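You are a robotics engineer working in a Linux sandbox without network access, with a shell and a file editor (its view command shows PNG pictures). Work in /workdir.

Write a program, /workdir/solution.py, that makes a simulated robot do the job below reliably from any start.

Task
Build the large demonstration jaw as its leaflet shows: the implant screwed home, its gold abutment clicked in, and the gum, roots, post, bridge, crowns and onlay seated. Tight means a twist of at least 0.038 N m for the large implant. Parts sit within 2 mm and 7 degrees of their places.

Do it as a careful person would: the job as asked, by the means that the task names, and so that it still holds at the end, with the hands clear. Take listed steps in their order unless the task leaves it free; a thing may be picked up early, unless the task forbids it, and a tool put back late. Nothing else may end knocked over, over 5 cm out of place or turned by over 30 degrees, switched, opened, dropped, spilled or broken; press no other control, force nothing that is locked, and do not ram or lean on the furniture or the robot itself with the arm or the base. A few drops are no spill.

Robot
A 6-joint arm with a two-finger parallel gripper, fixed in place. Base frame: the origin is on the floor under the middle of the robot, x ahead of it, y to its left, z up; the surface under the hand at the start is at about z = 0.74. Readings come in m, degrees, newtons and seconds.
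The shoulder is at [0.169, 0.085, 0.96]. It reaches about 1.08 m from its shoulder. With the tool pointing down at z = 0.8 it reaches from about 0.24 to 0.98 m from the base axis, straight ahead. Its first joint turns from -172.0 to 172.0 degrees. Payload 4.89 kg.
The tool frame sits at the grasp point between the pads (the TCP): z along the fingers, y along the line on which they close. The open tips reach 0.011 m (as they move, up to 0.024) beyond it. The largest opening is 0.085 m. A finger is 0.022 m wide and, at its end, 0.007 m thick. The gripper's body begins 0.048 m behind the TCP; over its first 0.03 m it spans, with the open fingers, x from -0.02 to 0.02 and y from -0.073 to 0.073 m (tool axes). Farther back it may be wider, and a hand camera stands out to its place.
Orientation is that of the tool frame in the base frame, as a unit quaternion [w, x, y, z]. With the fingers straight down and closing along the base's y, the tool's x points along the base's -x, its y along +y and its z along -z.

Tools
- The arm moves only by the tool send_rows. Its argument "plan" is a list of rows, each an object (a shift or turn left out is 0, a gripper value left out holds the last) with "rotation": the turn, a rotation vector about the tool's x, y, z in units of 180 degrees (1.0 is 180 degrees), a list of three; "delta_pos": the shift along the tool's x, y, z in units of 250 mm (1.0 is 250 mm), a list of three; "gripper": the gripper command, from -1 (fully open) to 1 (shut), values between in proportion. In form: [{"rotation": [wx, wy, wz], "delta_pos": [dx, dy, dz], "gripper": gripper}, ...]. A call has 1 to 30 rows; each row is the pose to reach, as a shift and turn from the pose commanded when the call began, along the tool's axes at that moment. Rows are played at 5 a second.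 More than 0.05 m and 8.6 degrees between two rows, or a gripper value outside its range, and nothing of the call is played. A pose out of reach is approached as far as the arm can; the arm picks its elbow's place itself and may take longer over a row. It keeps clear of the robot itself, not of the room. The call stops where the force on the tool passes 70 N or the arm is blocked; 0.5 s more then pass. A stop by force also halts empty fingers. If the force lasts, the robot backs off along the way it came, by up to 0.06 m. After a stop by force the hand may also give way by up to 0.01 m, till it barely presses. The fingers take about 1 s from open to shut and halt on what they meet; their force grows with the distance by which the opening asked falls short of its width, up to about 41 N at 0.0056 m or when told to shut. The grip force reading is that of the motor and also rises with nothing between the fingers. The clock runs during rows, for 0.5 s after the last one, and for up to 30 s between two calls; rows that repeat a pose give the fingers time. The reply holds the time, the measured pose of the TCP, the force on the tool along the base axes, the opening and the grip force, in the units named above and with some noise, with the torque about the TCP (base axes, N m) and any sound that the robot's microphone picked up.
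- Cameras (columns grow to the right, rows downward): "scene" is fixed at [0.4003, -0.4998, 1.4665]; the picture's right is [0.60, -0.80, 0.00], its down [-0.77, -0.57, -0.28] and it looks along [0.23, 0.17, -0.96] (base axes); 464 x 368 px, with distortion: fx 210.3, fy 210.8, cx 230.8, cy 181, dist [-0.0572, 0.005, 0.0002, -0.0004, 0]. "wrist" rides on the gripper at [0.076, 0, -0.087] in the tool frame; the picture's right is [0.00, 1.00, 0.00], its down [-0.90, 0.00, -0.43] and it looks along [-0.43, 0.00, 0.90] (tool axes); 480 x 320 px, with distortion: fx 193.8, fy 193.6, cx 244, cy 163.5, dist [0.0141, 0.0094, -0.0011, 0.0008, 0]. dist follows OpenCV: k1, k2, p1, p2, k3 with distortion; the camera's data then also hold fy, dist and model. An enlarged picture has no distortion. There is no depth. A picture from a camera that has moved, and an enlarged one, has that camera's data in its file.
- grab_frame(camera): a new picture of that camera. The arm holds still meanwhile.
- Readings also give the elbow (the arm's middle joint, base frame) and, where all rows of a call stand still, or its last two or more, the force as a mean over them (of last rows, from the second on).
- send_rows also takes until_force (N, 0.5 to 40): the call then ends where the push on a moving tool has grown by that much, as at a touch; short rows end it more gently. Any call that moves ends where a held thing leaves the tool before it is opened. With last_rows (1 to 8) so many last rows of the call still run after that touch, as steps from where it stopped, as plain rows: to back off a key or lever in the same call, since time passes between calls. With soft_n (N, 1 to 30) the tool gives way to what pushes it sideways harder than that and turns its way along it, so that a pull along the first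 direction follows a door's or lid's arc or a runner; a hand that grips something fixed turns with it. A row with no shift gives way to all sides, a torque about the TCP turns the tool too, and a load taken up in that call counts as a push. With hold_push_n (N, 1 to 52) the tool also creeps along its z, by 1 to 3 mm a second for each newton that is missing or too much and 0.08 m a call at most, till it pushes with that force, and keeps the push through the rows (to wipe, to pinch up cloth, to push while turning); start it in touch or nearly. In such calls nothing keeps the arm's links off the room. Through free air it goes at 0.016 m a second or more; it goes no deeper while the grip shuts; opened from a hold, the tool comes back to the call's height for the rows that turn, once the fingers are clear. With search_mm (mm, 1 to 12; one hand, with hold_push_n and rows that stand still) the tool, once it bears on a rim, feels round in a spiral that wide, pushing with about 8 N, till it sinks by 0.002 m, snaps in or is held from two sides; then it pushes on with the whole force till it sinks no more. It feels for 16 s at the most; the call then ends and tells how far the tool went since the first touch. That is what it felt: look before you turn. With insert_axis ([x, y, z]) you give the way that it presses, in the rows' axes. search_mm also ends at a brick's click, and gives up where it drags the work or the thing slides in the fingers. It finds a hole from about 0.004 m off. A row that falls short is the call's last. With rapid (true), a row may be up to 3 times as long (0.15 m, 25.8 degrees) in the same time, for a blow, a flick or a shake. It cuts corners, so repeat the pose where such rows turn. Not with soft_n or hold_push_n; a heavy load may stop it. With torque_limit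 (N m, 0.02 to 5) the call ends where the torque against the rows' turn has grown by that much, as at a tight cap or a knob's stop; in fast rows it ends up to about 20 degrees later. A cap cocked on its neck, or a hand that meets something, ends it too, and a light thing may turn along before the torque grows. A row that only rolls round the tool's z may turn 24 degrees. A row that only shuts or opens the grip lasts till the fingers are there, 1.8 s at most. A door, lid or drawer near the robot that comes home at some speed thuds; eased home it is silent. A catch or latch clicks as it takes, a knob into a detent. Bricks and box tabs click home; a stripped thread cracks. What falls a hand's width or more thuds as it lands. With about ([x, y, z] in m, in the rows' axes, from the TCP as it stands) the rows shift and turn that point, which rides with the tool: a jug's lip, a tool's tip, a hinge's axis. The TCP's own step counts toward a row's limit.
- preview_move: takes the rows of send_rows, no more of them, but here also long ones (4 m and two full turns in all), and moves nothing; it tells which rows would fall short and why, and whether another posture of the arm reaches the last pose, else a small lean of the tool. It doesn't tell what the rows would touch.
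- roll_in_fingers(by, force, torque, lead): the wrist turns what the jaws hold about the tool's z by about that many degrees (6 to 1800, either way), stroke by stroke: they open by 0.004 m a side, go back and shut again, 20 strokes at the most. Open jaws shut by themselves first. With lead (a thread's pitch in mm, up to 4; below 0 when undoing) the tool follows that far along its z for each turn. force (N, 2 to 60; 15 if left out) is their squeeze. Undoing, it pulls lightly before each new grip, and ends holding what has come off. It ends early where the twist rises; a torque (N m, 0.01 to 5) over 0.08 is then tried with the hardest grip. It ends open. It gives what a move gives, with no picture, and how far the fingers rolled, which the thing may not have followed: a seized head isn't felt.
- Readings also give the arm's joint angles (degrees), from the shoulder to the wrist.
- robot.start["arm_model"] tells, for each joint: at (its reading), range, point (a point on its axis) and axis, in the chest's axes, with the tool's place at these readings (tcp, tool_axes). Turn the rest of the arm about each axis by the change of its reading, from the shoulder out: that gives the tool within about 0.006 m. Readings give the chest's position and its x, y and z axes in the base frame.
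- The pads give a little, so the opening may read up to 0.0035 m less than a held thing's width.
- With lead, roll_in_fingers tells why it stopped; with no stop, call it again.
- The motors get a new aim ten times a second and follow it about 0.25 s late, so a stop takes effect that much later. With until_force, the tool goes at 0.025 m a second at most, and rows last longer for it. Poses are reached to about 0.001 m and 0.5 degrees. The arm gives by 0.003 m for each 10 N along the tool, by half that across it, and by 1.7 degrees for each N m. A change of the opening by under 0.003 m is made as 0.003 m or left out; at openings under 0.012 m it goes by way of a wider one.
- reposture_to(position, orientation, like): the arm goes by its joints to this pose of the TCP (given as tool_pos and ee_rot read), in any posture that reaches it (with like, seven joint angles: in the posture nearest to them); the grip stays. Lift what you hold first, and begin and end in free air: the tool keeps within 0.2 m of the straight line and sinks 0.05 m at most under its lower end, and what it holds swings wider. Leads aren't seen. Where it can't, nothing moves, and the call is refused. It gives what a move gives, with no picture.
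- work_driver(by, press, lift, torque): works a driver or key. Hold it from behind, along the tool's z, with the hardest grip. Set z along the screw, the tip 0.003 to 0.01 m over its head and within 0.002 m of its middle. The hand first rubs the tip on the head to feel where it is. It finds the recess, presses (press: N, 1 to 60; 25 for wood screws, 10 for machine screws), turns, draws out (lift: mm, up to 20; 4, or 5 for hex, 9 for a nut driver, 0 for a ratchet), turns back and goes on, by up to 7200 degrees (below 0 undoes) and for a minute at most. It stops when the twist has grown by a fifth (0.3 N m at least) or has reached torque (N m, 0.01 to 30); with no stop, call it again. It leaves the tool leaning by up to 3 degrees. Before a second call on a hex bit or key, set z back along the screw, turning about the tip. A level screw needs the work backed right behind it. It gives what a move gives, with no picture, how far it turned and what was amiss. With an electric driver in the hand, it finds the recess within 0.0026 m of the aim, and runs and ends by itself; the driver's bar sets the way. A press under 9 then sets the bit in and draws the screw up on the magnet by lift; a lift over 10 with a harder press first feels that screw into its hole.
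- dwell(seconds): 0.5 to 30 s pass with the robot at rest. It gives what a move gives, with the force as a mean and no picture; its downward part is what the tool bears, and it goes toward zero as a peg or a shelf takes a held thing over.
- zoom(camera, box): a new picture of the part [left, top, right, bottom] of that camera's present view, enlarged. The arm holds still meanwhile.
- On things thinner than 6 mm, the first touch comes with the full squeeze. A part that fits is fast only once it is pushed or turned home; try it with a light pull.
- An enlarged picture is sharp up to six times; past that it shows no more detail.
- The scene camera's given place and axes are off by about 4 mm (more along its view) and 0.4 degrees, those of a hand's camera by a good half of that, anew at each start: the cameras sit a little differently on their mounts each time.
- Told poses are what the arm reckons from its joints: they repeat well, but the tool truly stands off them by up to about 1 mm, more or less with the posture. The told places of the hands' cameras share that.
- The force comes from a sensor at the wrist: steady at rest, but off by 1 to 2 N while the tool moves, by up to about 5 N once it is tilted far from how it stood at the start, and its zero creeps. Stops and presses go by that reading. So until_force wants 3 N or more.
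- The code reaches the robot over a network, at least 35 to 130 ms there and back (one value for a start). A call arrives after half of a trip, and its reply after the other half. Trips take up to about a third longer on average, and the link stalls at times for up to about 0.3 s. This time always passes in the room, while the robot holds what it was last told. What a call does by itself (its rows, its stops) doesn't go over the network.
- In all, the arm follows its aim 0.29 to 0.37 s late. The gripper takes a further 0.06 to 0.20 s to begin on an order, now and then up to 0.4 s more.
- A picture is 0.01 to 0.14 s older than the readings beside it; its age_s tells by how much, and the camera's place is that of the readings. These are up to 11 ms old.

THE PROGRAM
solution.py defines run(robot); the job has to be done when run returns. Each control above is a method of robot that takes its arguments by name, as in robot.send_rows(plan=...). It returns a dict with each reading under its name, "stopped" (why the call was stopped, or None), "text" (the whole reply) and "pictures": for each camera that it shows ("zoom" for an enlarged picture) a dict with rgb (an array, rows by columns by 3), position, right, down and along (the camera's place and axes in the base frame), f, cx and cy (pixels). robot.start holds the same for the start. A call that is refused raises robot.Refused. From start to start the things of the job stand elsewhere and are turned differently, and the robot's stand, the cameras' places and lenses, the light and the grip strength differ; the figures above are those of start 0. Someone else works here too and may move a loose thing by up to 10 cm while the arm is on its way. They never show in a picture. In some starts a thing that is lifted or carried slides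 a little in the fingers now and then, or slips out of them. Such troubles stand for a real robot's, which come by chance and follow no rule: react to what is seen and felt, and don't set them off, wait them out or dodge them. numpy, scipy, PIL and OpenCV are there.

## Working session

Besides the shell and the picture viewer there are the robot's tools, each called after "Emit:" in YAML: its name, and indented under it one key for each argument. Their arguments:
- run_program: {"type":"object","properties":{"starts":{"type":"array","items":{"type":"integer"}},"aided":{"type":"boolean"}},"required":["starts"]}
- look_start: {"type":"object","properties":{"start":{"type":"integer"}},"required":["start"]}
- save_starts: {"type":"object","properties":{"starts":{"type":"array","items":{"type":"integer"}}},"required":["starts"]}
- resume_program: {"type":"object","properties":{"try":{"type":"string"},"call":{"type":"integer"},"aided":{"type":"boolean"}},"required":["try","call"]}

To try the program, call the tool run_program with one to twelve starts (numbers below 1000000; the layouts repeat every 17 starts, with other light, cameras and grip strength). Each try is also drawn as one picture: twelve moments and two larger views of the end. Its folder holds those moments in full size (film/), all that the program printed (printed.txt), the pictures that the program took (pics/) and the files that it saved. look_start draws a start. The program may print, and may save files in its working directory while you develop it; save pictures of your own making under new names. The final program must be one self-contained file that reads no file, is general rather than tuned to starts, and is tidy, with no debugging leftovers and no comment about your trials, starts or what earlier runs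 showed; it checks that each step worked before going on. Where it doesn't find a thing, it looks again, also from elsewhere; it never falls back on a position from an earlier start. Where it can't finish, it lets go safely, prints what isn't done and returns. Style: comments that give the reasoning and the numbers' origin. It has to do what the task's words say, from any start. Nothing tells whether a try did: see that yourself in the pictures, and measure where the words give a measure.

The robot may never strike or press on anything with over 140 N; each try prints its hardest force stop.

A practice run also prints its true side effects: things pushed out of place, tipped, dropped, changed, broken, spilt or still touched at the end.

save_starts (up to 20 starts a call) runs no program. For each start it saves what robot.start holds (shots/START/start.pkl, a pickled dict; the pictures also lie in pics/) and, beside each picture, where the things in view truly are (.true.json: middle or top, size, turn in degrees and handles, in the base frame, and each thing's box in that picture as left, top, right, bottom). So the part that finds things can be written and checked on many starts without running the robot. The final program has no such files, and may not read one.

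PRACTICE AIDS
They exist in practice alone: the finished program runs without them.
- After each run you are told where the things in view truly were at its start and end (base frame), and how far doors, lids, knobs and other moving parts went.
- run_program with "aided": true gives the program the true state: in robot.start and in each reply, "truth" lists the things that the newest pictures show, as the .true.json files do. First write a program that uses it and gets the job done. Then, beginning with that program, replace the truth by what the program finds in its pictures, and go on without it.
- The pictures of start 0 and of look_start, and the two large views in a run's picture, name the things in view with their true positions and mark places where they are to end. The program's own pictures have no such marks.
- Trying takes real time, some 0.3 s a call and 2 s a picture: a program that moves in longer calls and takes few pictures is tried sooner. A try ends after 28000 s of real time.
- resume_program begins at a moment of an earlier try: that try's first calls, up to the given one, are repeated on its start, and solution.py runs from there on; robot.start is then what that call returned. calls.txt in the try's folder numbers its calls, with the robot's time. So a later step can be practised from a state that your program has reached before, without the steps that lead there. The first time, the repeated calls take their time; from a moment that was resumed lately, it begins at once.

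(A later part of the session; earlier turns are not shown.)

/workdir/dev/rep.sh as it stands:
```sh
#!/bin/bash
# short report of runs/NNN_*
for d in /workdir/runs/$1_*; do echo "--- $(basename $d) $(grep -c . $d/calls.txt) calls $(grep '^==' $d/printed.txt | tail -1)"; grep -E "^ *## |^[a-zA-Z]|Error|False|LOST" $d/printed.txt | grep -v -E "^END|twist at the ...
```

Emit:
run_program:
  starts: [0,2,3,5,7,8,11,12]
  aided: true

```text
start 0: the program ran to its end; ended at 882 s after 534 calls; force stops 0; side effects: none; picture: runs/025_start0/film.png
truly, at the start (base frame, m): demonstration jaw block middle [0.522, -0.601, 0.769], turned -91.0 degrees; gum strip middle [0.614, -0.592, 0.745], turned -87.0 degrees; hollow canine root middle [0.581, -0.458, 0.763], turned -16.0 degrees; premolar root middle [0.69, -0.775, 0.769], turned 6.0 degrees; molar root middle [0.728, -0.554, 0.769], turned 118.0 degrees; drilled molar middle [0.506, -0.79, 0.769], turned -71.0 degrees; core post middle [0.421, -0.457, 0.776], turned -91.0 degrees; molar onlay middle [0.417, -0.739, 0.779], turned -91.0 degrees; large bridge middle [0.591, -0.385, 0.753], turned 136.0 degrees; large pointed crown middle [0.344, -0.424, 0.756], turned 177.0 degrees; large implant crown middle [0.561, -0.764, 0.753], turned 100.0 degrees; large implant middle [0.348, -0.487, 0.747], turned -14.0 degrees; implant abutment middle [0.418, -0.645, 0.779], turned -91.0 degrees; blue mailer right front ear middle [0.393, -0.116, 0.741], turned to -0.0 degrees (shut 90.0, open 0.0); blue mailer right inner wall middle [0.48, -0.187, 0.741], turned to 0.0 degrees (shut 90.0, open 0.0); blue mailer right wall top middle [0.48, -0.155, 0.741], turned to 0.0 degrees (shut 90.0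, open 0.0)
truly, at the end (base frame, m): demonstration jaw block middle [0.522, -0.6, 0.769], turned -92.0 degrees; gum strip middle [0.522, -0.6, 0.797], turned -92.0 degrees; hollow canine root middle [0.524, -0.53, 0.784], turned -92.0 degrees; molar onlay middle [0.52, -0.669, 0.823], turned -93.0 degrees; large bridge middle [0.522, -0.61, 0.82], turned -91.0 degrees; large pointed crown middle [0.524, -0.529, 0.822], turned -92.0 degrees; large implant crown middle [0.524, -0.554, 0.821], turned -93.0 degrees; large implant middle [0.523, -0.554, 0.786], turned 92.0 degrees; root rack middle [0.419, -0.575, 0.758], turned -91.0 degrees; address label middle [0.622, -0.245, 0.815], turned -90.0 degrees; label feeder middle [0.656, -0.245, 0.777], turned -90.0 degrees; demonstration jaw leaflet middle [0.865, -0.522, 0.873], turned -89.0 degrees; blue mailer right inner wall middle [0.48, -0.187, 0.741], turned to 0.0 degrees (shut 90.0, open 0.0); blue mailer right wall top middle [0.48, -0.155, 0.741], turned to 0.0 degrees (shut 90.0, open 0.0); blue mailer right outer wall middle [0.48, -0.123, 0.741], turned to -0.0 degrees (shut 90.0, open 0.0); blue mailer right back ear middle [0.567, -0.116, 0.741], turned to 0.0 degrees (shut 90.0, open 0.0)
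truly, parts that move: blue mailer right front ear turns from 90 (shut) to 0 (open) degrees: -0 at the start, -0 to -0 on the way, -0 at the end; blue mailer right inner wall turns from 90 (shut) to 0 (open) degrees: 0 at the start, 0 to 0 on the way, 0 at the end; blue mailer right wall top turns from 90 (shut) to 0 (open) degrees: 0 at the start, 0 to 0 on the way, 0 at the end; blue mailer right outer wall turns from 90 (shut) to 0 (open) degrees: -0 at the start, -0 to -0 on the way, -0 at the end; blue mailer right back ear turns from 90 (shut) to 0 (open) degrees: 0 at the start, 0 to 0 on the way, 0 at the end; blue mailer right lid wing turns from 90 (shut) to 0 (open) degrees: 0 at the start, 0 to 0 on the way, 0 at the end

start 2: the program ran to its end; ended at 910 s after 505 calls; force stops 0; side effects: none; picture: runs/025_start2/film.png
truly, at the start (base frame, m): demonstration jaw block middle [0.33, 0.675, 0.769], turned -49.0 degrees; gum strip middle [0.401, 0.764, 0.745], turned -42.0 degrees; hollow canine root middle [0.217, 0.771, 0.763], turned -131.0 degrees; premolar root middle [0.554, 0.69, 0.769], turned 92.0 degrees; molar root middle [0.254, 0.902, 0.769], turned -119.0 degrees; drilled molar middle [0.331, 0.896, 0.769], turned -163.0 degrees; molar onlay middle [0.36, 0.516, 0.779], turned -45.0 degrees; large bridge middle [0.089, 0.857, 0.753], turned 115.0 degrees; large pointed crown middle [0.206, 0.585, 0.756], turned -41.0 degrees; large implant crown middle [0.499, 0.781, 0.753], turned -17.0 degrees; large implant middle [0.438, 0.746, 0.753], turned 152.0 degrees
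truly, at the end (base frame, m): demonstration jaw block middle [0.33, 0.674, 0.769], turned -49.0 degrees; gum strip middle [0.331, 0.674, 0.797], turned -49.0 degrees; hollow canine root middle [0.284, 0.727, 0.784], turned 131.0 degrees; molar onlay middle [0.375, 0.623, 0.823], turned -50.0 degrees; large bridge middle [0.336, 0.667, 0.82], turned -48.0 degrees; large pointed crown middle [0.284, 0.728, 0.822], turned -49.0 degrees; large implant crown middle [0.3, 0.709, 0.821], turned -48.0 degrees; root rack middle [0.244, 0.633, 0.758], turned -45.0 degrees; address label middle [0.153, 1.009, 0.815], turned -45.0 degrees; demonstration jaw leaflet middle [0.494, 0.99, 0.873], turned -47.0 degrees; label feeder middle [0.177, 1.033, 0.777], turned -45.0 degrees; blue mailer right inner wall middle [0.012, 0.95, 0.741], turned to 0.0 degrees (shut 90.0, open 0.0); blue mailer right wall top middle [-0.011, 0.972, 0.741], turned to 0.0 degrees (shut 90.0, open 0.0); blue mailer right outer wall middle [-0.034, 0.995, 0.741], turned to -0.0 degrees (shut 90.0, open 0.0); blue mailer right back ear middle [0.023, 1.061, 0.741], turned to 0.0 degrees (shut 90.0, open 0.0)
truly, parts that move: blue mailer right inner wall turns from 90 (shut) to 0 (open) degrees: 0 at the start, 0 to 0 on the way, 0 at the end; blue mailer right wall top turns from 90 (shut) to 0 (open) degrees: 0 at the start, 0 to 0 on the way, 0 at the end; blue mailer right outer wall turns from 90 (shut) to 0 (open) degrees: -0 at the start, -0 to -0 on the way, -0 at the end; blue mailer right back ear turns from 90 (shut) to 0 (open) degrees: 0 at the start, 0 to 0 on the way, 0 at the end; blue mailer right front ear turns from 90 (shut) to 0 (open) degrees: -0 at the start, -0 to -0 on the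 way, -0 at the end; blue mailer right lid wing turns from 90 (shut) to 0 (open) degrees: 0 at the start, 0 to 0 on the way, 0 at the end

start 3: the program ran to its end; ended at 752 s after 440 calls; force stops 0; side effects: none; picture: runs/025_start3/film.png
truly, at the start (base frame, m): demonstration jaw block middle [0.494, -0.52, 0.769], turned -94.0 degrees; gum strip middle [0.585, -0.525, 0.745], turned -90.0 degrees; hollow canine root middle [0.302, -0.54, 0.763], turned 174.0 degrees; premolar root middle [0.468, -0.702, 0.769], turned 140.0 degrees; molar root middle [0.304, -0.491, 0.769], turned 176.0 degrees; drilled molar middle [0.48, -0.275, 0.769], turned 10.0 degrees; core post middle [0.379, -0.404, 0.776], turned -91.0 degrees; molar onlay middle [0.371, -0.685, 0.779], turned -91.0 degrees; large bridge middle [0.544, -0.341, 0.753], turned 175.0 degrees; large pointed crown middle [0.544, -0.697, 0.756], turned 67.0 degrees; large implant crown middle [0.651, -0.625, 0.753], turned 101.0 degrees; large implant middle [0.299, -0.675, 0.747], turned 67.0 degrees; implant abutment middle [0.374, -0.592, 0.779], turned -91.0 degrees; address label middle [0.572, -0.195, 0.815], turned -90.0 degrees; blue mailer right inner wall middle [0.43, -0.137, 0.741], turned to 0.0 degrees (shut 90.0, open 0.0); label feeder middle [0.606, -0.195, 0.777], turned -90.0 degrees
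truly, at the end (base frame, m): demonstration jaw block middle [0.494, -0.52, 0.769], turned -94.0 degrees; gum strip middle [0.494, -0.52, 0.797], turned -94.0 degrees; hollow canine root middle [0.498, -0.45, 0.784], turned 86.0 degrees; molar onlay middle [0.49, -0.589, 0.823], turned -95.0 degrees; large bridge middle [0.493, -0.53, 0.82], turned -93.0 degrees; large pointed crown middle [0.499, -0.45, 0.822], turned -93.0 degrees; large implant crown middle [0.497, -0.474, 0.821], turned -94.0 degrees; root rack middle [0.376, -0.521, 0.758], turned -92.0 degrees; address label middle [0.572, -0.195, 0.815], turned -90.0 degrees; label feeder middle [0.606, -0.195, 0.777], turned -90.0 degrees; demonstration jaw leaflet middle [0.818, -0.468, 0.873], turned -92.0 degrees; blue mailer right inner wall middle [0.43, -0.137, 0.741], turned to 0.0 degrees (shut 90.0, open 0.0); blue mailer right wall top middle [0.43, -0.105, 0.741], turned to 0.0 degrees (shut 90.0, open 0.0); blue mailer right outer wall middle [0.43, -0.073, 0.741], turned to -0.0 degrees (shut 90.0, open 0.0); blue mailer right back ear middle [0.517, -0.066, 0.741], turned to 0.0 degrees (shut 90.0, open 0.0); blue mailer right lid wing middle [0.606, -0.054, 0.741], turned to 0.0 degrees (shut 90.0, open 0.0)
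truly, parts that move: blue mailer right inner wall turns from 90 (shut) to 0 (open) degrees: 0 at the start, 0 to 0 on the way, 0 at the end; blue mailer right front ear turns from 90 (shut) to 0 (open) degrees: -0 at the start, -0 to -0 on the way, -0 at the end; blue mailer right outer wall turns from 90 (shut) to 0 (open) degrees: -0 at the start, -0 to -0 on the way, -0 at the end; blue mailer right wall top turns from 90 (shut) to 0 (open) degrees: 0 at the start, 0 to 0 on the way, 0 at the end; blue mailer right back ear turns from 90 (shut) to 0 (open) degrees: 0 at the start, 0 to 0 on the way, 0 at the end; blue mailer right lid wing turns from 90 (shut) to 0 (open) degrees: 0 at the start, 0 to 0 on the way, 0 at the end

start 5: the program ran to its end; ended at 790 s after 439 calls; force stops 0; side effects: none; picture: runs/025_start5/film.png
truly, at the start (base frame, m): demonstration jaw block middle [0.588, -0.41, 0.769], turned -95.0 degrees; gum strip middle [0.685, -0.425, 0.745], turned -90.0 degrees; hollow canine root middle [0.514, -0.438, 0.763], turned -88.0 degrees; premolar root middle [0.406, -0.212, 0.769], turned 175.0 degrees; molar root middle [0.454, -0.157, 0.769], turned 90.0 degrees; drilled molar middle [0.734, -0.506, 0.769], turned 126.0 degrees; core post middle [0.47, -0.308, 0.776], turned -90.0 degrees; molar onlay middle [0.47, -0.589, 0.779], turned -90.0 degrees; large bridge middle [0.694, -0.227, 0.753], turned -140.0 degrees; large pointed crown middle [0.624, -0.62, 0.756], turned -160.0 degrees; large implant crown middle [0.41, -0.581, 0.753], turned 171.0 degrees; large implant middle [0.385, -0.302, 0.747], turned -179.0 degrees; implant abutment middle [0.47, -0.496, 0.779], turned -90.0 degrees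; root rack middle [0.47, -0.425, 0.758], turned -90.0 degrees
truly, at the end (base frame, m): demonstration jaw block middle [0.589, -0.41, 0.769], turned -95.0 degrees; gum strip middle [0.589, -0.41, 0.797], turned -95.0 degrees; hollow canine root middle [0.595, -0.339, 0.784], turned 85.0 degrees; molar onlay middle [0.583, -0.478, 0.823], turned -97.0 degrees; large bridge middle [0.588, -0.419, 0.82], turned -95.0 degrees; large pointed crown middle [0.596, -0.339, 0.822], turned -96.0 degrees; large implant crown middle [0.593, -0.364, 0.821], turned -95.0 degrees; large implant middle [0.593, -0.364, 0.786], turned 89.0 degrees; root rack middle [0.47, -0.425, 0.758], turned -90.0 degrees; label feeder middle [0.706, -0.095, 0.777], turned -90.0 degrees; demonstration jaw leaflet middle [0.927, -0.348, 0.873], turned -101.0 degrees; blue mailer right outer wall middle [0.53, 0.027, 0.741], turned to -0.0 degrees (shut 90.0, open 0.0)
truly, parts that move: blue mailer right outer wall turns from 90 (shut) to 0 (open) degrees: -0 at the start, -0 to -0 on the way, -0 at the end; blue mailer right wall top turns from 90 (shut) to 0 (open) degrees: 0 at the start, 0 to 0 on the way, 0 at the end; blue mailer right front ear turns from 90 (shut) to 0 (open) degrees: -0 at the start, -0 to -0 on the way, -0 at the end; blue mailer right inner wall turns from 90 (shut) to 0 (open) degrees: 0 at the start, 0 to 0 on the way, 0 at the end; blue mailer right lid wing turns from 90 (shut) to 0 (open) degrees: 0 at the start, 0 to 0 on the way, 0 at the end

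start 7: the program ran to its end; ended at 1081 s after 654 calls; force stops 0; side effects: none; picture: runs/025_start7/film.png
truly, at the start (base frame, m): demonstration jaw block middle [0.576, -0.44, 0.769], turned -88.0 degrees; gum strip middle [0.691, -0.418, 0.745], turned -89.0 degrees; hollow canine root middle [0.771, -0.42, 0.763], turned 167.0 degrees; premolar root middle [0.417, -0.486, 0.769], turned 53.0 degrees; molar root middle [0.415, -0.204, 0.769], turned -129.0 degrees; drilled molar middle [0.492, -0.186, 0.769], turned -152.0 degrees; core post middle [0.487, -0.363, 0.776], turned -91.0 degrees; molar onlay middle [0.481, -0.644, 0.779], turned -91.0 degrees; large bridge middle [0.587, -0.226, 0.753], turned 132.0 degrees; large pointed crown middle [0.757, -0.596, 0.756], turned 67.0 degrees; large implant crown middle [0.415, -0.667, 0.753], turned -161.0 degrees; large implant middle [0.695, -0.555, 0.747], turned 71.0 degrees; implant abutment middle [0.483, -0.551, 0.779], turned -91.0 degrees
truly, at the end (base frame, m): demonstration jaw block middle [0.576, -0.44, 0.769], turned -88.0 degrees; gum strip middle [0.575, -0.44, 0.797], turned -88.0 degrees; hollow canine root middle [0.574, -0.37, 0.784], turned 92.0 degrees; molar onlay middle [0.578, -0.509, 0.823], turned -89.0 degrees; large bridge middle [0.576, -0.449, 0.82], turned -87.0 degrees; large pointed crown middle [0.574, -0.369, 0.822], turned -88.0 degrees; large implant crown middle [0.575, -0.394, 0.821], turned -88.0 degrees; root rack middle [0.485, -0.48, 0.758], turned -91.0 degrees; label feeder middle [0.706, -0.145, 0.777], turned -90.0 degrees; blue mailer right inner wall middle [0.53, -0.087, 0.741], turned to 0.0 degrees (shut 90.0, open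 0.0); demonstration jaw leaflet middle [0.932, -0.471, 0.873], turned -87.0 degrees; blue mailer right outer wall middle [0.53, -0.023, 0.741], turned to -0.0 degrees (shut 90.0, open 0.0); blue mailer right back ear middle [0.617, -0.016, 0.741], turned to 0.0 degrees (shut 90.0, open 0.0)
truly, parts that move: blue mailer right front ear turns from 90 (shut) to 0 (open) degrees: -0 at the start, -0 to -0 on the way, -0 at the end; blue mailer front wall turns from 90 (shut) to 0 (open) degrees: 0 at the start, 0 to 0 on the way, 0 at the end; blue mailer right outer wall turns from 90 (shut) to 0 (open) degrees: -0 at the start, -0 to -0 on the way, -0 at the end; blue mailer right inner wall turns from 90 (shut) to 0 (open) degrees: 0 at the start, 0 to 0 on the way, 0 at the end; blue mailer right wall top turns from 90 (shut) to 0 (open) degrees: 0 at the start, 0 to 0 on the way, 0 at the end; blue mailer right back ear turns from 90 (shut) to 0 (open) degrees: 0 at the start, 0 to 0 on the way, 0 at the end; blue mailer right lid wing turns from 90 (shut) to 0 (open) degrees: 0 at the start, 0 to 0 on the way, 0 at the end

start 8: the program ran to its end; ended at 778 s after 459 calls; force stops 0; side effects: none; picture: runs/025_start8/film.png
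truly, at the start (base frame, m): demonstration jaw block middle [0.692, -0.503, 0.769], turned -88.0 degrees; gum strip middle [0.785, -0.475, 0.745], turned -90.0 degrees; hollow canine root middle [0.615, -0.424, 0.763], turned -117.0 degrees; premolar root middle [0.501, -0.359, 0.769], turned 138.0 degrees; molar root middle [0.767, -0.341, 0.769], turned 177.0 degrees; drilled molar middle [0.678, -0.34, 0.769], turned -163.0 degrees; core post middle [0.57, -0.358, 0.776], turned -90.0 degrees; molar onlay middle [0.57, -0.639, 0.779], turned -90.0 degrees; large bridge middle [0.546, -0.192, 0.753], turned -162.0 degrees; large pointed crown middle [0.508, -0.519, 0.756], turned -79.0 degrees; large implant crown middle [0.773, -0.643, 0.753], turned 95.0 degrees; large implant middle [0.849, -0.459, 0.747], turned 136.0 degrees; implant abutment middle [0.57, -0.546, 0.779], turned -90.0 degrees
truly, at the end (base frame, m): demonstration jaw block middle [0.692, -0.503, 0.769], turned -88.0 degrees; gum strip middle [0.692, -0.504, 0.797], turned -88.0 degrees; hollow canine root middle [0.689, -0.434, 0.784], turned 92.0 degrees; drilled molar middle [0.695, -0.572, 0.79], turned -88.0 degrees; molar onlay middle [0.695, -0.572, 0.823], turned -89.0 degrees; large bridge middle [0.692, -0.513, 0.82], turned -87.0 degrees; large pointed crown middle [0.689, -0.433, 0.822], turned -88.0 degrees; large implant crown middle [0.69, -0.457, 0.821], turned -88.0 degrees; large implant middle [0.69, -0.457, 0.786], turned 97.0 degrees; root rack middle [0.57, -0.475, 0.758], turned -90.0 degrees; label feeder middle [0.806, -0.145, 0.777], turned -90.0 degrees; demonstration jaw leaflet middle [1.024, -0.4, 0.873], turned -82.0 degrees; blue mailer right back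 ear middle [0.717, -0.016, 0.741], turned to 0.0 degrees (shut 90.0, open 0.0)
truly, parts that move: blue mailer right front ear turns from 90 (shut) to 0 (open) degrees: -0 at the start, -0 to -0 on the way, -0 at the end; blue mailer right inner wall turns from 90 (shut) to 0 (open) degrees: 0 at the start, 0 to 0 on the way, 0 at the end; blue mailer right wall top turns from 90 (shut) to 0 (open) degrees: 0 at the start, 0 to 0 on the way, 0 at the end; blue mailer right back ear turns from 90 (shut) to 0 (open) degrees: 0 at the start, 0 to 0 on the way, 0 at the end; blue mailer right lid wing turns from 90 (shut) to 0 (open) degrees: 0 at the start, 0 to 0 on the way, 0 at the end; blue mailer right outer wall turns from 90 (shut) to 0 (open) degrees: -0 at the start, -0 to -0 on the way, -0 at the end

start 11: the program ran to its end; ended at 909 s after 500 calls; force stops 0; side effects: none; picture: runs/025_start11/film.png
truly, at the start (base frame, m): demonstration jaw block middle [0.597, -0.416, 0.769], turned -91.0 degrees; gum strip middle [0.697, -0.395, 0.745], turned -87.0 degrees; hollow canine root middle [0.734, -0.421, 0.751], turned 167.0 degrees; premolar root middle [0.413, -0.481, 0.769], turned -177.0 degrees; molar root middle [0.598, -0.192, 0.769], turned 91.0 degrees; drilled molar middle [0.594, -0.244, 0.769], turned 57.0 degrees; core post middle [0.51, -0.232, 0.776], turned -90.0 degrees; molar onlay middle [0.512, -0.514, 0.779], turned -90.0 degrees; large bridge middle [0.668, -0.209, 0.753], turned -84.0 degrees; large pointed crown middle [0.764, -0.437, 0.756], turned 134.0 degrees; large implant crown middle [0.425, -0.307, 0.753], turned 30.0 degrees; large implant middle [0.445, -0.538, 0.747], turned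 -161.0 degrees; address label middle [0.672, -0.045, 0.815], turned -90.0 degrees; label feeder middle [0.706, -0.045, 0.777], turned -90.0 degrees; blue mailer right inner wall middle [0.53, 0.013, 0.741], turned to 0.0 degrees (shut 90.0, open 0.0); blue mailer right wall top middle [0.53, 0.045, 0.741], turned to 0.0 degrees (shut 90.0, open 0.0)
truly, at the end (base frame, m): demonstration jaw block middle [0.596, -0.415, 0.769], turned -91.0 degrees; gum strip middle [0.596, -0.415, 0.797], turned -91.0 degrees; hollow canine root middle [0.598, -0.345, 0.784], turned -91.0 degrees; molar onlay middle [0.595, -0.483, 0.823], turned -92.0 degrees; large bridge middle [0.595, -0.424, 0.82], turned -91.0 degrees; large pointed crown middle [0.598, -0.345, 0.822], turned -91.0 degrees; large implant crown middle [0.598, -0.369, 0.821], turned -94.0 degrees; large implant middle [0.597, -0.369, 0.786], turned 123.0 degrees; root rack middle [0.511, -0.35, 0.758], turned -90.0 degrees; demonstration jaw leaflet middle [0.914, -0.352, 0.873], turned -95.0 degrees; blue mailer right inner wall middle [0.53, 0.013, 0.741], turned to 0.0 degrees (shut 90.0, open 0.0); blue mailer right wall top middle [0.53, 0.045, 0.741], turned to 0.0 degrees (shut 90.0, open 0.0)
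truly, parts that move: blue mailer right inner wall turns from 90 (shut) to 0 (open) degrees: 0 at the start, 0 to 0 on the way, 0 at the end; blue mailer right wall top turns from 90 (shut) to 0 (open) degrees: 0 at the start, 0 to 0 on the way, 0 at the end; blue mailer right outer wall turns from 90 (shut) to 0 (open) degrees: -0 at the start, -0 to -0 on the way, -0 at the end; blue mailer right back ear turns from 90 (shut) to 0 (open) degrees: 0 at the start, 0 to 0 on the way, 0 at the end; blue mailer right lid wing turns from 90 (shut) to 0 (open) degrees: 0 at the start, 0 to 0 on the way, 0 at the end; blue mailer right front ear turns from 90 (shut) to 0 (open) degrees: -0 at the start, -0 to -0 on the way, -0 at the end

start 12: the program ran to its end; ended at 771 s after 470 calls; force stops 0; side effects: none; picture: runs/025_start12/film.png
truly, at the start (base frame, m): demonstration jaw block middle [0.518, -0.554, 0.769], turned -97.0 degrees; gum strip middle [0.633, -0.57, 0.745], turned -87.0 degrees; hollow canine root middle [0.469, -0.767, 0.763], turned -174.0 degrees; premolar root middle [0.372, -0.628, 0.769], turned -168.0 degrees; molar root middle [0.357, -0.71, 0.769], turned -2.0 degrees; drilled molar middle [0.42, -0.598, 0.774], turned -90.0 degrees; core post middle [0.42, -0.458, 0.776], turned -90.0 degrees; molar onlay middle [0.42, -0.739, 0.779], turned -90.0 degrees; large bridge middle [0.617, -0.382, 0.753], turned -33.0 degrees; large pointed crown middle [0.346, -0.479, 0.756], turned 99.0 degrees; large implant crown middle [0.356, -0.79, 0.753], turned 21.0 degrees; large implant middle [0.664, -0.753, 0.747], turned 35.0 degrees; address label middle [0.622, -0.245, 0.815], turned -90.0 degrees; blue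 mailer right outer wall middle [0.48, -0.123, 0.741], turned to -0.0 degrees (shut 90.0, open 0.0); blue mailer right wall top middle [0.48, -0.155, 0.741], turned to 0.0 degrees (shut 90.0, open 0.0); blue mailer right back ear middle [0.567, -0.116, 0.741], turned to 0.0 degrees (shut 90.0, open 0.0)
truly, at the end (base frame, m): demonstration jaw block middle [0.518, -0.553, 0.769], turned -97.0 degrees; gum strip middle [0.518, -0.553, 0.797], turned -97.0 degrees; hollow canine root middle [0.526, -0.484, 0.784], turned 83.0 degrees; molar onlay middle [0.51, -0.621, 0.823], turned -98.0 degrees; large bridge middle [0.517, -0.562, 0.82], turned -97.0 degrees; large pointed crown middle [0.527, -0.483, 0.822], turned -96.0 degrees; large implant crown middle [0.524, -0.508, 0.821], turned -97.0 degrees; large implant middle [0.523, -0.507, 0.786], turned 85.0 degrees; root rack middle [0.42, -0.575, 0.758], turned -90.0 degrees; address label middle [0.622, -0.245, 0.815], turned -90.0 degrees; label feeder middle [0.656, -0.245, 0.777], turned -90.0 degrees; demonstration jaw leaflet middle [0.824, -0.553, 0.873], turned -92.0 degrees; blue mailer right lid wing middle [0.656, -0.103, 0.741], turned to 0.0 degrees (shut 90.0, open 0.0)
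truly, parts that move: blue mailer right outer wall turns from 90 (shut) to 0 (open) degrees: -0 at the start, -0 to -0 on the way, -0 at the end; blue mailer right wall top turns from 90 (shut) to 0 (open) degrees: 0 at the start, 0 to 0 on the way, 0 at the end; blue mailer right back ear turns from 90 (shut) to 0 (open) degrees: 0 at the start, 0 to 0 on the way, 0 at the end; blue mailer right front ear turns from 90 (shut) to 0 (open) degrees: -0 at the start, -0 to -0 on the way, -0 at the end; blue mailer right inner wall turns from 90 (shut) to 0 (open) degrees: 0 at the start, 0 to 0 on the way, 0 at the end; blue mailer right lid wing turns from 90 (shut) to 0 (open) degrees: 0 at the start, 0 to 0 on the way, 0 at the end
```

```bash
cd /workdir; dev/rep.sh 025 220 20; for d in runs/025_*; do echo $d; grep -E "^END|built|Stopped" $d/printed.txt | tr '\n' ';' | sed 's/END //g; s/  */ /g'; echo; done
```

```text
--- 025_start0 534 calls == implant crown True call 533 t 880 real 796
   ## MOVED large bridge [59. -6.  0.] tilt 0 call 364
bridge: the fingers did not close on the bridge
The jaw is built.
--- 025_start11 500 calls == implant crown True call 499 t 907 real 805
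The jaw is built.
--- 025_start12 470 calls == implant crown True call 469 t 769 real 718
   ## MOVED large pointed crown [  7. -50.   0.] tilt 0 call 331
pointed crown: the fingers did not close on the pointed crown
The jaw is built.
--- 025_start2 505 calls == implant crown True call 504 t 908 real 820
The jaw is built.
--- 025_start3 440 calls == implant crown True call 439 t 750 real 676
The jaw is built.
--- 025_start5 439 calls == implant crown True call 438 t 788 real 712
The jaw is built.
--- 025_start7 654 calls == implant crown True call 653 t 1079 real 932
bridge: the fingers met something beside the bridge
bridge: the fingers met something beside the bridge
bridge: the fingers met something beside the bridge
bridge: the fingers met something beside the bridge
The jaw is built.
--- 025_start8 459 calls == implant crown True call 458 t 776 real 704
The jaw is built.
runs/025_start0
The jaw is built.;implant [-0.1 -0.6 0. ] -176.0 0;gum [ 0. 0. -0.1] 0.0 0;canine root [-0. -0.4 -0.5] 0.0 0;premolar root [ 0.1 0.2 -1.1] 0.0 0;molar root [ 0.5 0.3 -1.1] 1.0 0;drilled molar [ 0.1 0.7 -1. ] 0.0 0;post [-0.1 0.6 -0.7] 0.0 0;abutment [-0.1 -0.6 -1.4] 0.0 0;bridge [0.4 0.1 0.1] 1.0 0;pointed crown [-1.1 -1.5 -1.3] 0.0 0;implant crown [-0.1 0.2 -0.4] -1.0 0;onlay [ 0.1 0.3 -0.8] -1.0 0;
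runs/025_start11
The jaw is built.;implant [-0.1 0.2 -0. ] -146.0 0;gum [ 0. 0. -0.2] 0.0 0;canine root [-0. 0.8 -0.5] 0.0 0;premolar root [ 0.1 0.6 -1.1] 179.0 0;molar root [ 0.5 -0.4 -1.2] -1.0 0;drilled molar [-0.9 0.5 -1.1] 0.0 0;post [-0. 0.8 -0.7] 0.0 0;abutment [-0.1 0.2 -1.5] -1.0 0;bridge [-0.6 -1. 0.1] 0.0 0;pointed crown [-0.1 -0.2 -1.3] 0.0 0;implant crown [-0.1 1. -0.5] -3.0 0;onlay [-0.9 0.1 -0.8] -1.0 0;
runs/025_start12
The jaw is built.;implant [-0.4 -0.6 0. ] -178.0 0;gum [-0. 0. -0.1] 0.0 0;canine root [ 0.5 -0.5 -0.5] -180.0 0;premolar root [-0.1 0.3 -1.1] 0.0 0;molar root [ 0.7 0.4 -1.1] 1.0 0;drilled molar [-0.3 -0.3 -1. ] -1.0 0;post [ 0.4 0.5 -0.7] -1.0 0;abutment [-0.4 -0.6 -1.4] 0.0 0;bridge [-0.5 -0.1 0.1] 0.0 0;pointed crown [-0.6 -0.6 -1.3] 1.0 0;implant crown [ 0.5 0.3 -0.4] 0.0 0;onlay [-0.5 0.2 -0.8] -1.0 0;
runs/025_start2
The jaw is built.;implant [-0.2 0.3 -0. ] 110.0 0;gum [ 0.7 0.8 -0.2] 0.0 0;canine root [-0.2 0.1 -0.5] -180.0 0;premolar root [-0.6 -0.2 -1.1] 0.0 0;molar root [-0.1 1.1 -1.2] -180.0 0;drilled molar [-0.9 0.8 -1.1] 0.0 0;post [-0.9 0.7 -0.7] 0.0 0;abutment [-0.2 0.3 -1.5] 0.0 0;bridge [-0.4 -0.3 0.1] 1.0 0;pointed crown [-1. -0.3 -1.3] 0.0 0;implant crown [-0.2 0.1 -0.5] 1.0 0;onlay [-0.9 0.4 -0.8] -1.0 0;
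runs/025_start3
The jaw is built.;implant [-0.2 -0.2 0. ] -178.0 0;gum [ 0. 0. -0.1] 0.0 0;canine root [-0.1 -0.9 -0.5] -180.0 0;premolar root [ 0.1 -0.5 -1.1] -180.0 0;molar root [ 0.6 0.5 -1.1] -180.0 0;drilled molar [-0.7 0.1 -1. ] 0.0 0;post [-0.2 0.1 -0.7] 0.0 0;abutment [-0.2 -0.2 -1.4] 0.0 0;bridge [ 0.4 -0.5 0.1] 1.0 0;pointed crown [-0.3 -0.9 -1.3] 1.0 0;implant crown [-0.2 -0.4 -0.4] 0.0 0;onlay [ 0.2 0.7 -0.8] -1.0 0;
runs/025_start5
The jaw is built.;implant [-0.3 -0. -0. ] -176.0 0;gum [ 0. 0. -0.2] 0.0 0;canine root [-1.3 -0.2 -0.5] -180.0 0;premolar root [-1. -0. -1.1] -180.0 0;molar root [-0.4 0.1 -1.2] 1.0 0;drilled molar [-0.6 0.2 -1.1] -1.0 0;post [-1.3 0.8 -0.7] -1.0 0;abutment [-0.3 -0. -1.5] 0.0 0;bridge [-0.5 -0.4 0.1] 0.0 0;pointed crown [-1.4 -0.2 -1.3] -1.0 0;implant crown [-0.3 -0.2 -0.5] 0.0 0;onlay [-0.7 -0.2 -0.8] -2.0 0;
runs/025_start7
The jaw is built.;implant [-0.1 -0.4 -0. ] -177.0 0;gum [-0. -1. -0.2] 0.0 0;canine root [-0. 0.4 -0.5] -180.0 0;premolar root [ 0.1 -0.2 -1.1] 0.0 0;molar root [-0.5 -0.2 -1.2] 179.0 0;drilled molar [ 0.1 -0.1 -1.1] 0.0 0;post [-0. 0.4 -0.7] -2.0 0;abutment [-0.1 -0.4 -1.5] 0.0 0;bridge [-0.6 -0.5 0.1] 1.0 0;pointed crown [-1.1 -0.5 -1.3] 0.0 0;implant crown [-0.1 0.4 -0.5] 0.0 0;onlay [ 0.1 -0.5 -0.8] -1.0 0;
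runs/025_start8
The jaw is built.;implant [-0.1 -0.4 -0. ] -175.0 0;gum [ 1. -0. -0.2] 0.0 0;canine root [ 0.9 -0.6 -0.5] -180.0 0;premolar root [ 0.1 -0.2 -1.1] 0.0 0;molar root [ 0.5 0.7 -1.2] 0.0 0;drilled molar [ 0.2 0.9 -1.1] 0.0 0;post [-0.1 -0.6 -0.7] 0.0 0;abutment [-0.1 -0.4 -1.5] 0.0 0;bridge [ 0.4 -0.5 0.1] 1.0 0;pointed crown [-0.1 -1.6 -1.3] 0.0 0;implant crown [-0.1 -0.6 -0.5] 0.0 0;onlay [ 0.1 0.5 -0.8] -1.0 0;
```

```bash
cd /workdir; sed -n '/== abutment/,/== bridge/p' runs/025_start7/printed.txt | cut -c1-220; echo; sed -n '/== abutment/,/== bridge/p' runs/025_start0/printed.txt | cut -c1-220; echo;  sed -n '/== bridge/,/== pointed/p' runs/025_start12/printed.txt | cut -c1-220
```

```text
== abutment True call 291 t 538 real 545
 inspect bridge ['73/73', '23/24'] [-213.2   18.2   12.5] err [ 0.6 -0.4 -0.4] yaw -1 tilt 0/0 call 297
  glance bridge ['80'] [-0.4 -0.1 -0. ] 0.04
  hold 44.5 of 31.2 lean 0 call 303
bridge: the fingers met something beside the bridge
survey 340 mount [-1.  -1.6 -4.1] []
 inspect bridge ['74/74', '25/25'] [-213.8   17.9   12.5] err [ 0.6 -0.3 -0.4] yaw -1 tilt 0/0 call 346
  plan bridge (array([-71.9,  89.9,   0. ]), '0') 0s
  glance bridge ['72'] [-0.3 -0.4 -0. ] 0.03
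  hold 43.9 of 31.2 lean 12 call 352
bridge: the fingers met something beside the bridge
survey 389 mount [-1.  -1.6 -4.1] []
 inspect bridge ['72/71', '25/25'] [-213.4   17.9   12.4] err [ 0.7 -0.4 -0.5] yaw -1 tilt 0/0 call 395
  plan bridge (array([-34.3, 144.8,   0. ]), '0') 0s
  glance bridge ['69'] [-0.3 -0.3 -0. ] 0.03
  hold 44.7 of 31.2 lean 12 call 401
bridge: the fingers met something beside the bridge
survey 438 mount [-1.  -1.6 -4.1] []
 inspect bridge ['71/71', '25/26'] [-213.5   18.    12. ] err [ 0.8 -0.4 -0.9] yaw -1 tilt 0/0 call 444
  plan bridge (array([-76. ,  89.9,  -0. ]), '0') 0s
  glance bridge ['71'] [-0.5  0.1  0. ] 0.06
  hold 44.7 of 31.2 lean 12 call 450
bridge: the fingers met something beside the bridge
survey 487 mount [-1.  -1.6 -4.1] []
 inspect bridge ['71/71', '24/24'] [-213.2   18.    12.3] err [ 0.6 -0.5 -0.6] yaw -1 tilt 0/0 call 493
  plan bridge (array([ 98.8, 113.1,   0. ]), '0') 0s
  glance bridge ['71'] [-0.6 -0.1 -0. ] 0.06
  hold 30.7 of 31.2 lean 24 call 499
  in hand ['51/51/51'] [-0.2  0.1  0. ] [-0.1 -0.1  0.2] err [ 0.3  0.  -1. ] yaw -1 tilt 0/0
  lower True [-0.  -0.  -0.2] short 0.0 [0.2 0.2 0.7] call 506
 inspect bridge ['70/70', '26/25'] [ 99.1 113.1  12.6] err [ 0.5 -0.  -0.3] yaw -1 tilt 0/0 call 515
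  glance bridge ['79'] [ 0.1  0.1 -0. ] 0.04
  hold 30.7 of 31.2 lean 0 call 521
  glance block ['66'] [-0.1  0.2  0. ] 0.07
  in hand ['64/67/67'] [-0.1  0.   0.3] [ 0.   0.4 -0. ] err [ 0.1 -0.5 -0.4] yaw -1 tilt 0/0
  lower True [-0.2  0.2 -0.3] short 0.0 [ 0.2 -0.3  0.7] call 528
 inspect bridge ['65/65', '20/20'] seat [ 0.2  0.4 -0.1] 0.5 err [ 0.4 -0.7 -0.6] yaw -1 tilt 0/0 call 536
== bridge True call 536 t 906 real 813

== abutment True call 355 t 633 real 604
 inspect bridge ['76/76', '24/27'] [-217.1   62.4   12.5] err [-0.2 -0.4 -0. ] yaw -0 tilt 0/0 call 361
  glance bridge ['79'] [ 0.2 -0.2  0. ] 0.18
   ## MOVED large bridge [59. -6.  0.] tilt 0 call 364
  hold 43.9 of 31.2 lean 0 call 369
bridge: the fingers did not close on the bridge
survey 406 mount [-0.7 -0.9  0.7] []
 inspect bridge ['77/77', '29/29'] [-212.3  128.1   12.7] err [ 0.2 -0.1  0.2] yaw -0 tilt 0/0 call 412
  glance bridge ['80'] [0.1 0.  0. ] 0.20
  hold 30.8 of 31.2 lean 0 call 417
  glance block ['65'] [ 0.  -0.1  0. ] 0.05
  in hand ['73/73/70'] [0.2 0.1 0.1] [-0.   0.1 -0.4] err [ 0.3 -0.8  0.5] yaw -1 tilt 0/0
  lower True [0.1 0.  0.4] short 0.0 [-0.2 -0.1  0.7] call 424
 inspect bridge ['73/73', '26/25'] seat [-0.3 -0.1  0.1] 0.1 err [ 0.  -0.1  0. ] yaw -1 tilt 0/0 call 432
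== bridge True call 432 t 737 real 690

== bridge True call 320 t 562 real 566
 inspect pointed crown ['81/81', '55/56'] [ -53.4 -179.5   15.3] err [ 0.4 -0.4 -0.5] yaw 1 tilt 0/1 call 326
  glance pointed crown ['87'] [-0.1  0.1 -0. ] 0.49
   ## MOVED large pointed crown [  7. -50.   0.] tilt 0 call 331
  hold 38.0 of 25.0 lean 0 call 333
pointed crown: the fingers did not close on the pointed crown
survey 370 mount [-1.3  2.4 -0.5] []
 inspect pointed crown ['82/82', '56/56'] [  -3.7 -166.5   15.9] err [ 0.6 -0.8  0.1] yaw -1 tilt 0/0 call 376
  glance pointed crown ['81'] [-0.6  0.8  0. ] 0.06
  hold 24.8 of 25.0 lean 0 call 382
  glance block ['69'] [-0.3 -0.1  0. ] 0.10
  in hand ['74/73/75'] [-0.2  0.2 -0.1] [-0.3 -0.5  0.1] err [ 0.6 -1.3  0.3] yaw -1 tilt 0/1
  lower True [ 0.5 -0.   0.1] short 0.0 [0.3 0.2 1. ] call 390
 inspect pointed crown ['76/76', '53/55'] seat [ 0.2 -0.4 -0.3] 1.7 err [ 0.2 -1.6  0.7] yaw 0 tilt 0/1 call 398
== pointed crown True call 398 t 673 real 649
== bridge True call 457 t 758 real 711
 inspect pointed crown ['77/77', '54/58'] seat [ 0.1 -0.7 -0.1] 2.8 err [ 0.1 -1.5  0.9] yaw 2 tilt 0/0 call 463
== pointed crown True call 463 t 763 real 715
```

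```bash
cd /workdir; sed -n '/^29[6-9] /p;/^30[0-5] /p;/^35[0-3] /p;/^49[5-9] /p' runs/025_start7/replies.txt | cut -c1-220; echo; sed -n '/^36[0-9] /p;/^37[01] /p' runs/025_start0/replies.txt | cut -c1-200; echo;  sed -n '/^32[6-9] /p;/^33[0-5] /p' runs/025_start12/replies.txt | cut -c1-200; ls runs/025_start7 | grep -i bridge
```

```text
296 send_rows 4 {} [ 567.6 -203.5  822.9] F [0.2, -0.6, -0.2] M [0.1, 0.01, 0.02] w 85.3 
298 send_rows 2 {} [ 567.8 -203.9  838.9] F [0.4, -0.4, -0.6] M [0.06, 0.06, -0.02] w 85.3 
299 send_rows 29 {} [ 586.7 -226.9  833.9] F [0.3, -0.2, 0.2] M [0.02, 0.06, 0.02] w 44.5 
301 send_rows 3 {'until_force': 4} [ 586.8 -227.   827.3] F [-0.1, -0.4, 0.5] M [0.05, 0.0, 0.01] w 44.5 
302 send_rows 16 {'until_force': 4} [ 586.7 -226.9  790.6] F [-0.1, -0.7, 0.5] M [0.09, 0.04, 0.03] w 44.5 stopped in row 12: the force on the tool
303 send_rows 7 {'until_force': 4} [ 586.6 -227.   790.5] F [-0.4, -0.7, 0.8] M [0.05, 0.01, 0.03] w 44.5 stopped in row 3: the force on the tool 
304 send_rows 2 {} [ 586.6 -227.   834.1] F [-0.2, -0.5, -0.4] M [0.08, 0.01, -0.01] w 44.5 
305 send_rows 22 {} [ 438.9   -2.6 1038.9] F [0.6, -0.5, -1.0] M [0.07, 0.08, 0.0] w 85.3 
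350 send_rows 4 {'until_force': 4} [ 584.4 -224.8  827.2] F [0.6, -0.8, 0.2] M [0.14, 0.09, 0.03] w 44.5 
351 send_rows 16 {'until_force': 4} [ 584.7 -224.8  790.2] F [-0.5, -1.1, 0.8] M [0.13, 0.04, 0.04] w 44.5 stopped in row 12: the force on the tool
352 send_rows 7 {'until_force': 4} [ 584.6 -225.1  789.7] F [-1.0, -1.5, 0.7] M [0.15, 0.03, 0.03] w 43.9 stopped in row 2: the force on the tool 
353 send_rows 3 {} [ 584.8 -224.9  835.4] F [0.4, -0.8, 0.0] M [0.12, 0.07, 0.01] w 44.5 
495 send_rows 29 {} [ 582.7 -221.6  835.3] F [0.7, -1.1, 1.2] M [0.2, 0.16, 0.05] w 44.7 
497 send_rows 3 {'until_force': 4} [ 582.2 -221.9  827.8] F [0.9, -1.0, 0.8] M [0.17, 0.15, 0.04] w 44.7 
498 send_rows 16 {'until_force': 4} [ 582.5 -221.9  768. ] F [1.2, -0.9, 1.1] M [0.2, 0.23, 0.0] w 44.7 
499 send_rows 3 {} [ 582.4 -221.9  768.1] F [0.9, -0.8, 1.4] M [0.18, 0.22, 0.01] w 30.7 

360 send_rows 4 {} [ 569.3 -364.1  843.6] F [0.1, -0.2, 0.4] M [0.03, 0.04, 0.0] w 85.1 
362 send_rows 2 {} [ 590.3 -385.6  834.6] F [-0.1, 0.0, 0.3] M [-0.03, 0.0, 0.01] w 44.8 
364 send_rows 3 {'until_force': 4} [ 590.5 -386.2  828.3] F [0.1, 0.2, 0.4] M [-0.06, 0.02, 0.0] w 44.8 
365 send_rows 17 {'until_force': 4} [ 590.3 -385.9  783.2] F [0.0, 0.7, -0.2] M [-0.11, 0.02, -0.01] w 44.8 stopped in row 14: the force on the tool
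366 send_rows 5 {'until_force': 4} [ 591.3 -385.7  775.4] F [0.5, -0.2, 0.7] M [0.02, 0.08, -0.01] w 44.8 stopped in row 4: the force on the tool 
367 send_rows 3 {'until_force': 4} [ 590.4 -386.   768.2] F [-0.2, -0.1, 0.0] M [0.01, 0.0, 0.02] w 44.8 
368 send_rows 3 {} [ 590.4 -386.   768.2] F [-0.1, -0.2, 0.3] M [0.03, 0.02, 0.01] w 0.0 
369 send_rows 3 {} [ 590.4 -386.   768.2] F [0.0, -0.1, 0.0] M [0.01, 0.01, 0.0] w 43.9 
370 send_rows 3 {} [ 590.2 -385.9  834.4] F [0.1, -0.4, 0.1] M [0.05, 0.04, -0.02] w 43.9 
371 send_rows 10 {} [ 411.1 -157.3 1040.7] F [0.1, 0.1, 0.3] M [-0.01, 0.04, -0.02] w 85.1 

327 send_rows 2 {} [ 340.4 -449.1  835.7] F [0.2, 0.1, -0.4] M [0.0, 0.03, 0.0] w 85.3 
328 send_rows 4 {} [ 346.8 -479.5  835.4] F [0.4, 0.2, -0.2] M [-0.03, 0.05, 0.0] w 38.4 
330 send_rows 4 {'until_force': 4} [ 346.8 -479.3  827.1] F [0.1, 0.1, 0.4] M [0.0, 0.01, 0.01] w 38.4 
331 send_rows 17 {'until_force': 4} [ 346.8 -479.7  766.3] F [0.6, -0.4, 0.4] M [0.06, 0.08, 0.0] w 38.4 
332 send_rows 3 {} [ 346.9 -479.7  766.3] F [0.6, -0.2, 0.3] M [0.03, 0.08, 0.01] w 0.0 
333 send_rows 3 {} [ 346.9 -479.8  766.3] F [0.7, -0.1, 0.2] M [0.01, 0.09, 0.01] w 38.0 
334 send_rows 3 {} [ 346.8 -479.8  834.8] F [0.4, -0.1, -0.7] M [0.03, 0.05, 0.01] w 38.0 
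335 send_rows 13 {} [ 446.9 -103.1 1042.7] F [0.5, -0.3, -0.8] M [0.05, 0.06, 0.0] w 85.3 
v046_inspect_bridge.jpg
v047_glance_bridge.jpg
v048_inspect_bridge.jpg
v049_glance_bridge.jpg
v050_inspect_bridge.jpg
v051_glance_bridge.jpg
v052_inspect_bridge.jpg
v053_glance_bridge.jpg
v054_inspect_bridge.jpg
v055_glance_bridge.jpg
v056_held_bridge.jpg
v057_inspect_bridge.jpg
v058_glance_bridge.jpg
v060_held_bridge.jpg
v061_inspect_bridge.jpg
v080_inspect_bridge.jpg
```

```bash
cd /workdir; cat dev/vs.py; python3 dev/vs.py runs/025_start7 1400 46 47; sed -n 296,304p runs/025_start7/calls.txt | cut -c1-250
```

```text
import sys,glob,cv2,numpy as np
# usage: vs.py folder width n1 n2 ... -> m1.png, rows packed to 1440 px
d=sys.argv[1]; w=int(sys.argv[2]); tiles=[]
for n in sys.argv[3:]:
    for f in sorted(glob.glob(f'/workdir/runs/{d}/v{int(n):03d}_*' if n.isdigit() else f'/workdir/runs/{d}/v*{n}*')):
        im=cv2.imread(f); k=max(1,round(im.shape[1]/im.shape[0]/1.5))
        for t in np.array_split(im,k,1):
            t=cv2.resize(t,(w,w*2//3),interpolation=cv2.INTER_AREA); cv2.putText(t,f.split('/')[-1][1:-4],(2,11),0,.4,(0,0,255)); tiles.append(t)
c=min(len(tiles),1440//w)
while len(tiles)%c: tiles.append(tiles[0]*0)
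cv2.imwrite('/workdir/m1.png',np.vstack([np.hstack(tiles[i:i+c]) for i in range(0,len(tiles),c)]))
296 544.4 s send_rows
297 544.5 s zoom
298 546.2 s send_rows
299 552.8 s send_rows
300 552.9 s zoom
301 554.3 s send_rows
302 557.3 s send_rows
303 558.4 s send_rows
304 559.5 s send_rowsTraceback (most recent call last):
  File "/workdir/dev/vs.py", line 10, in <module>
    while len(tiles)%c: tiles.append(tiles[0]*0)
          ~~~~~~~~~~^~
ZeroDivisionError: integer modulo by zero
```

View /workdir/m1.png

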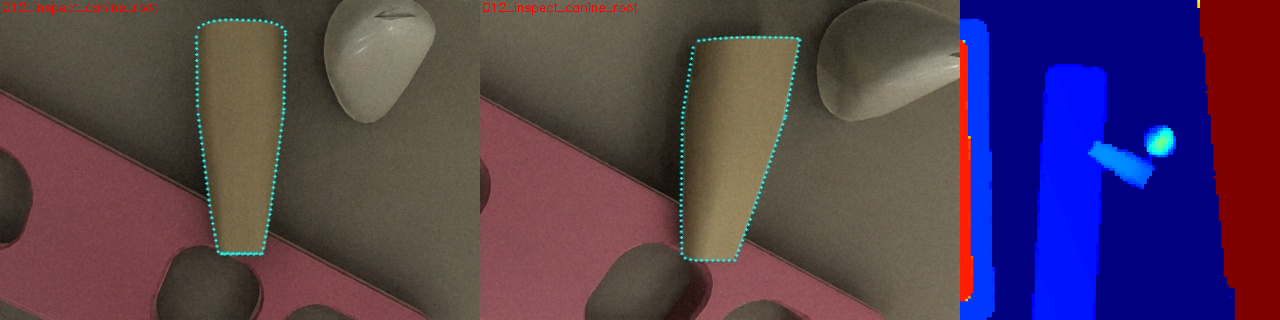

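```bash
cd /workdir; python3 dev/vs.py 025_start7 480 46 47 49 55; ls runs/025_start7/pics | sed -n 1,5p; ls runs/025_start7/film
```

```text
000_scene.json
000_scene.png
000_wrist.json
000_wrist.png
001_zoom.json
00_0s.png
01_29s.png
02_63s.png
03_117s.png
04_148s.png
05_268s.png
06_356s.png
07_445s.png
08_553s.png
09_683s.png
10_891s.png
11_1081s.png
```

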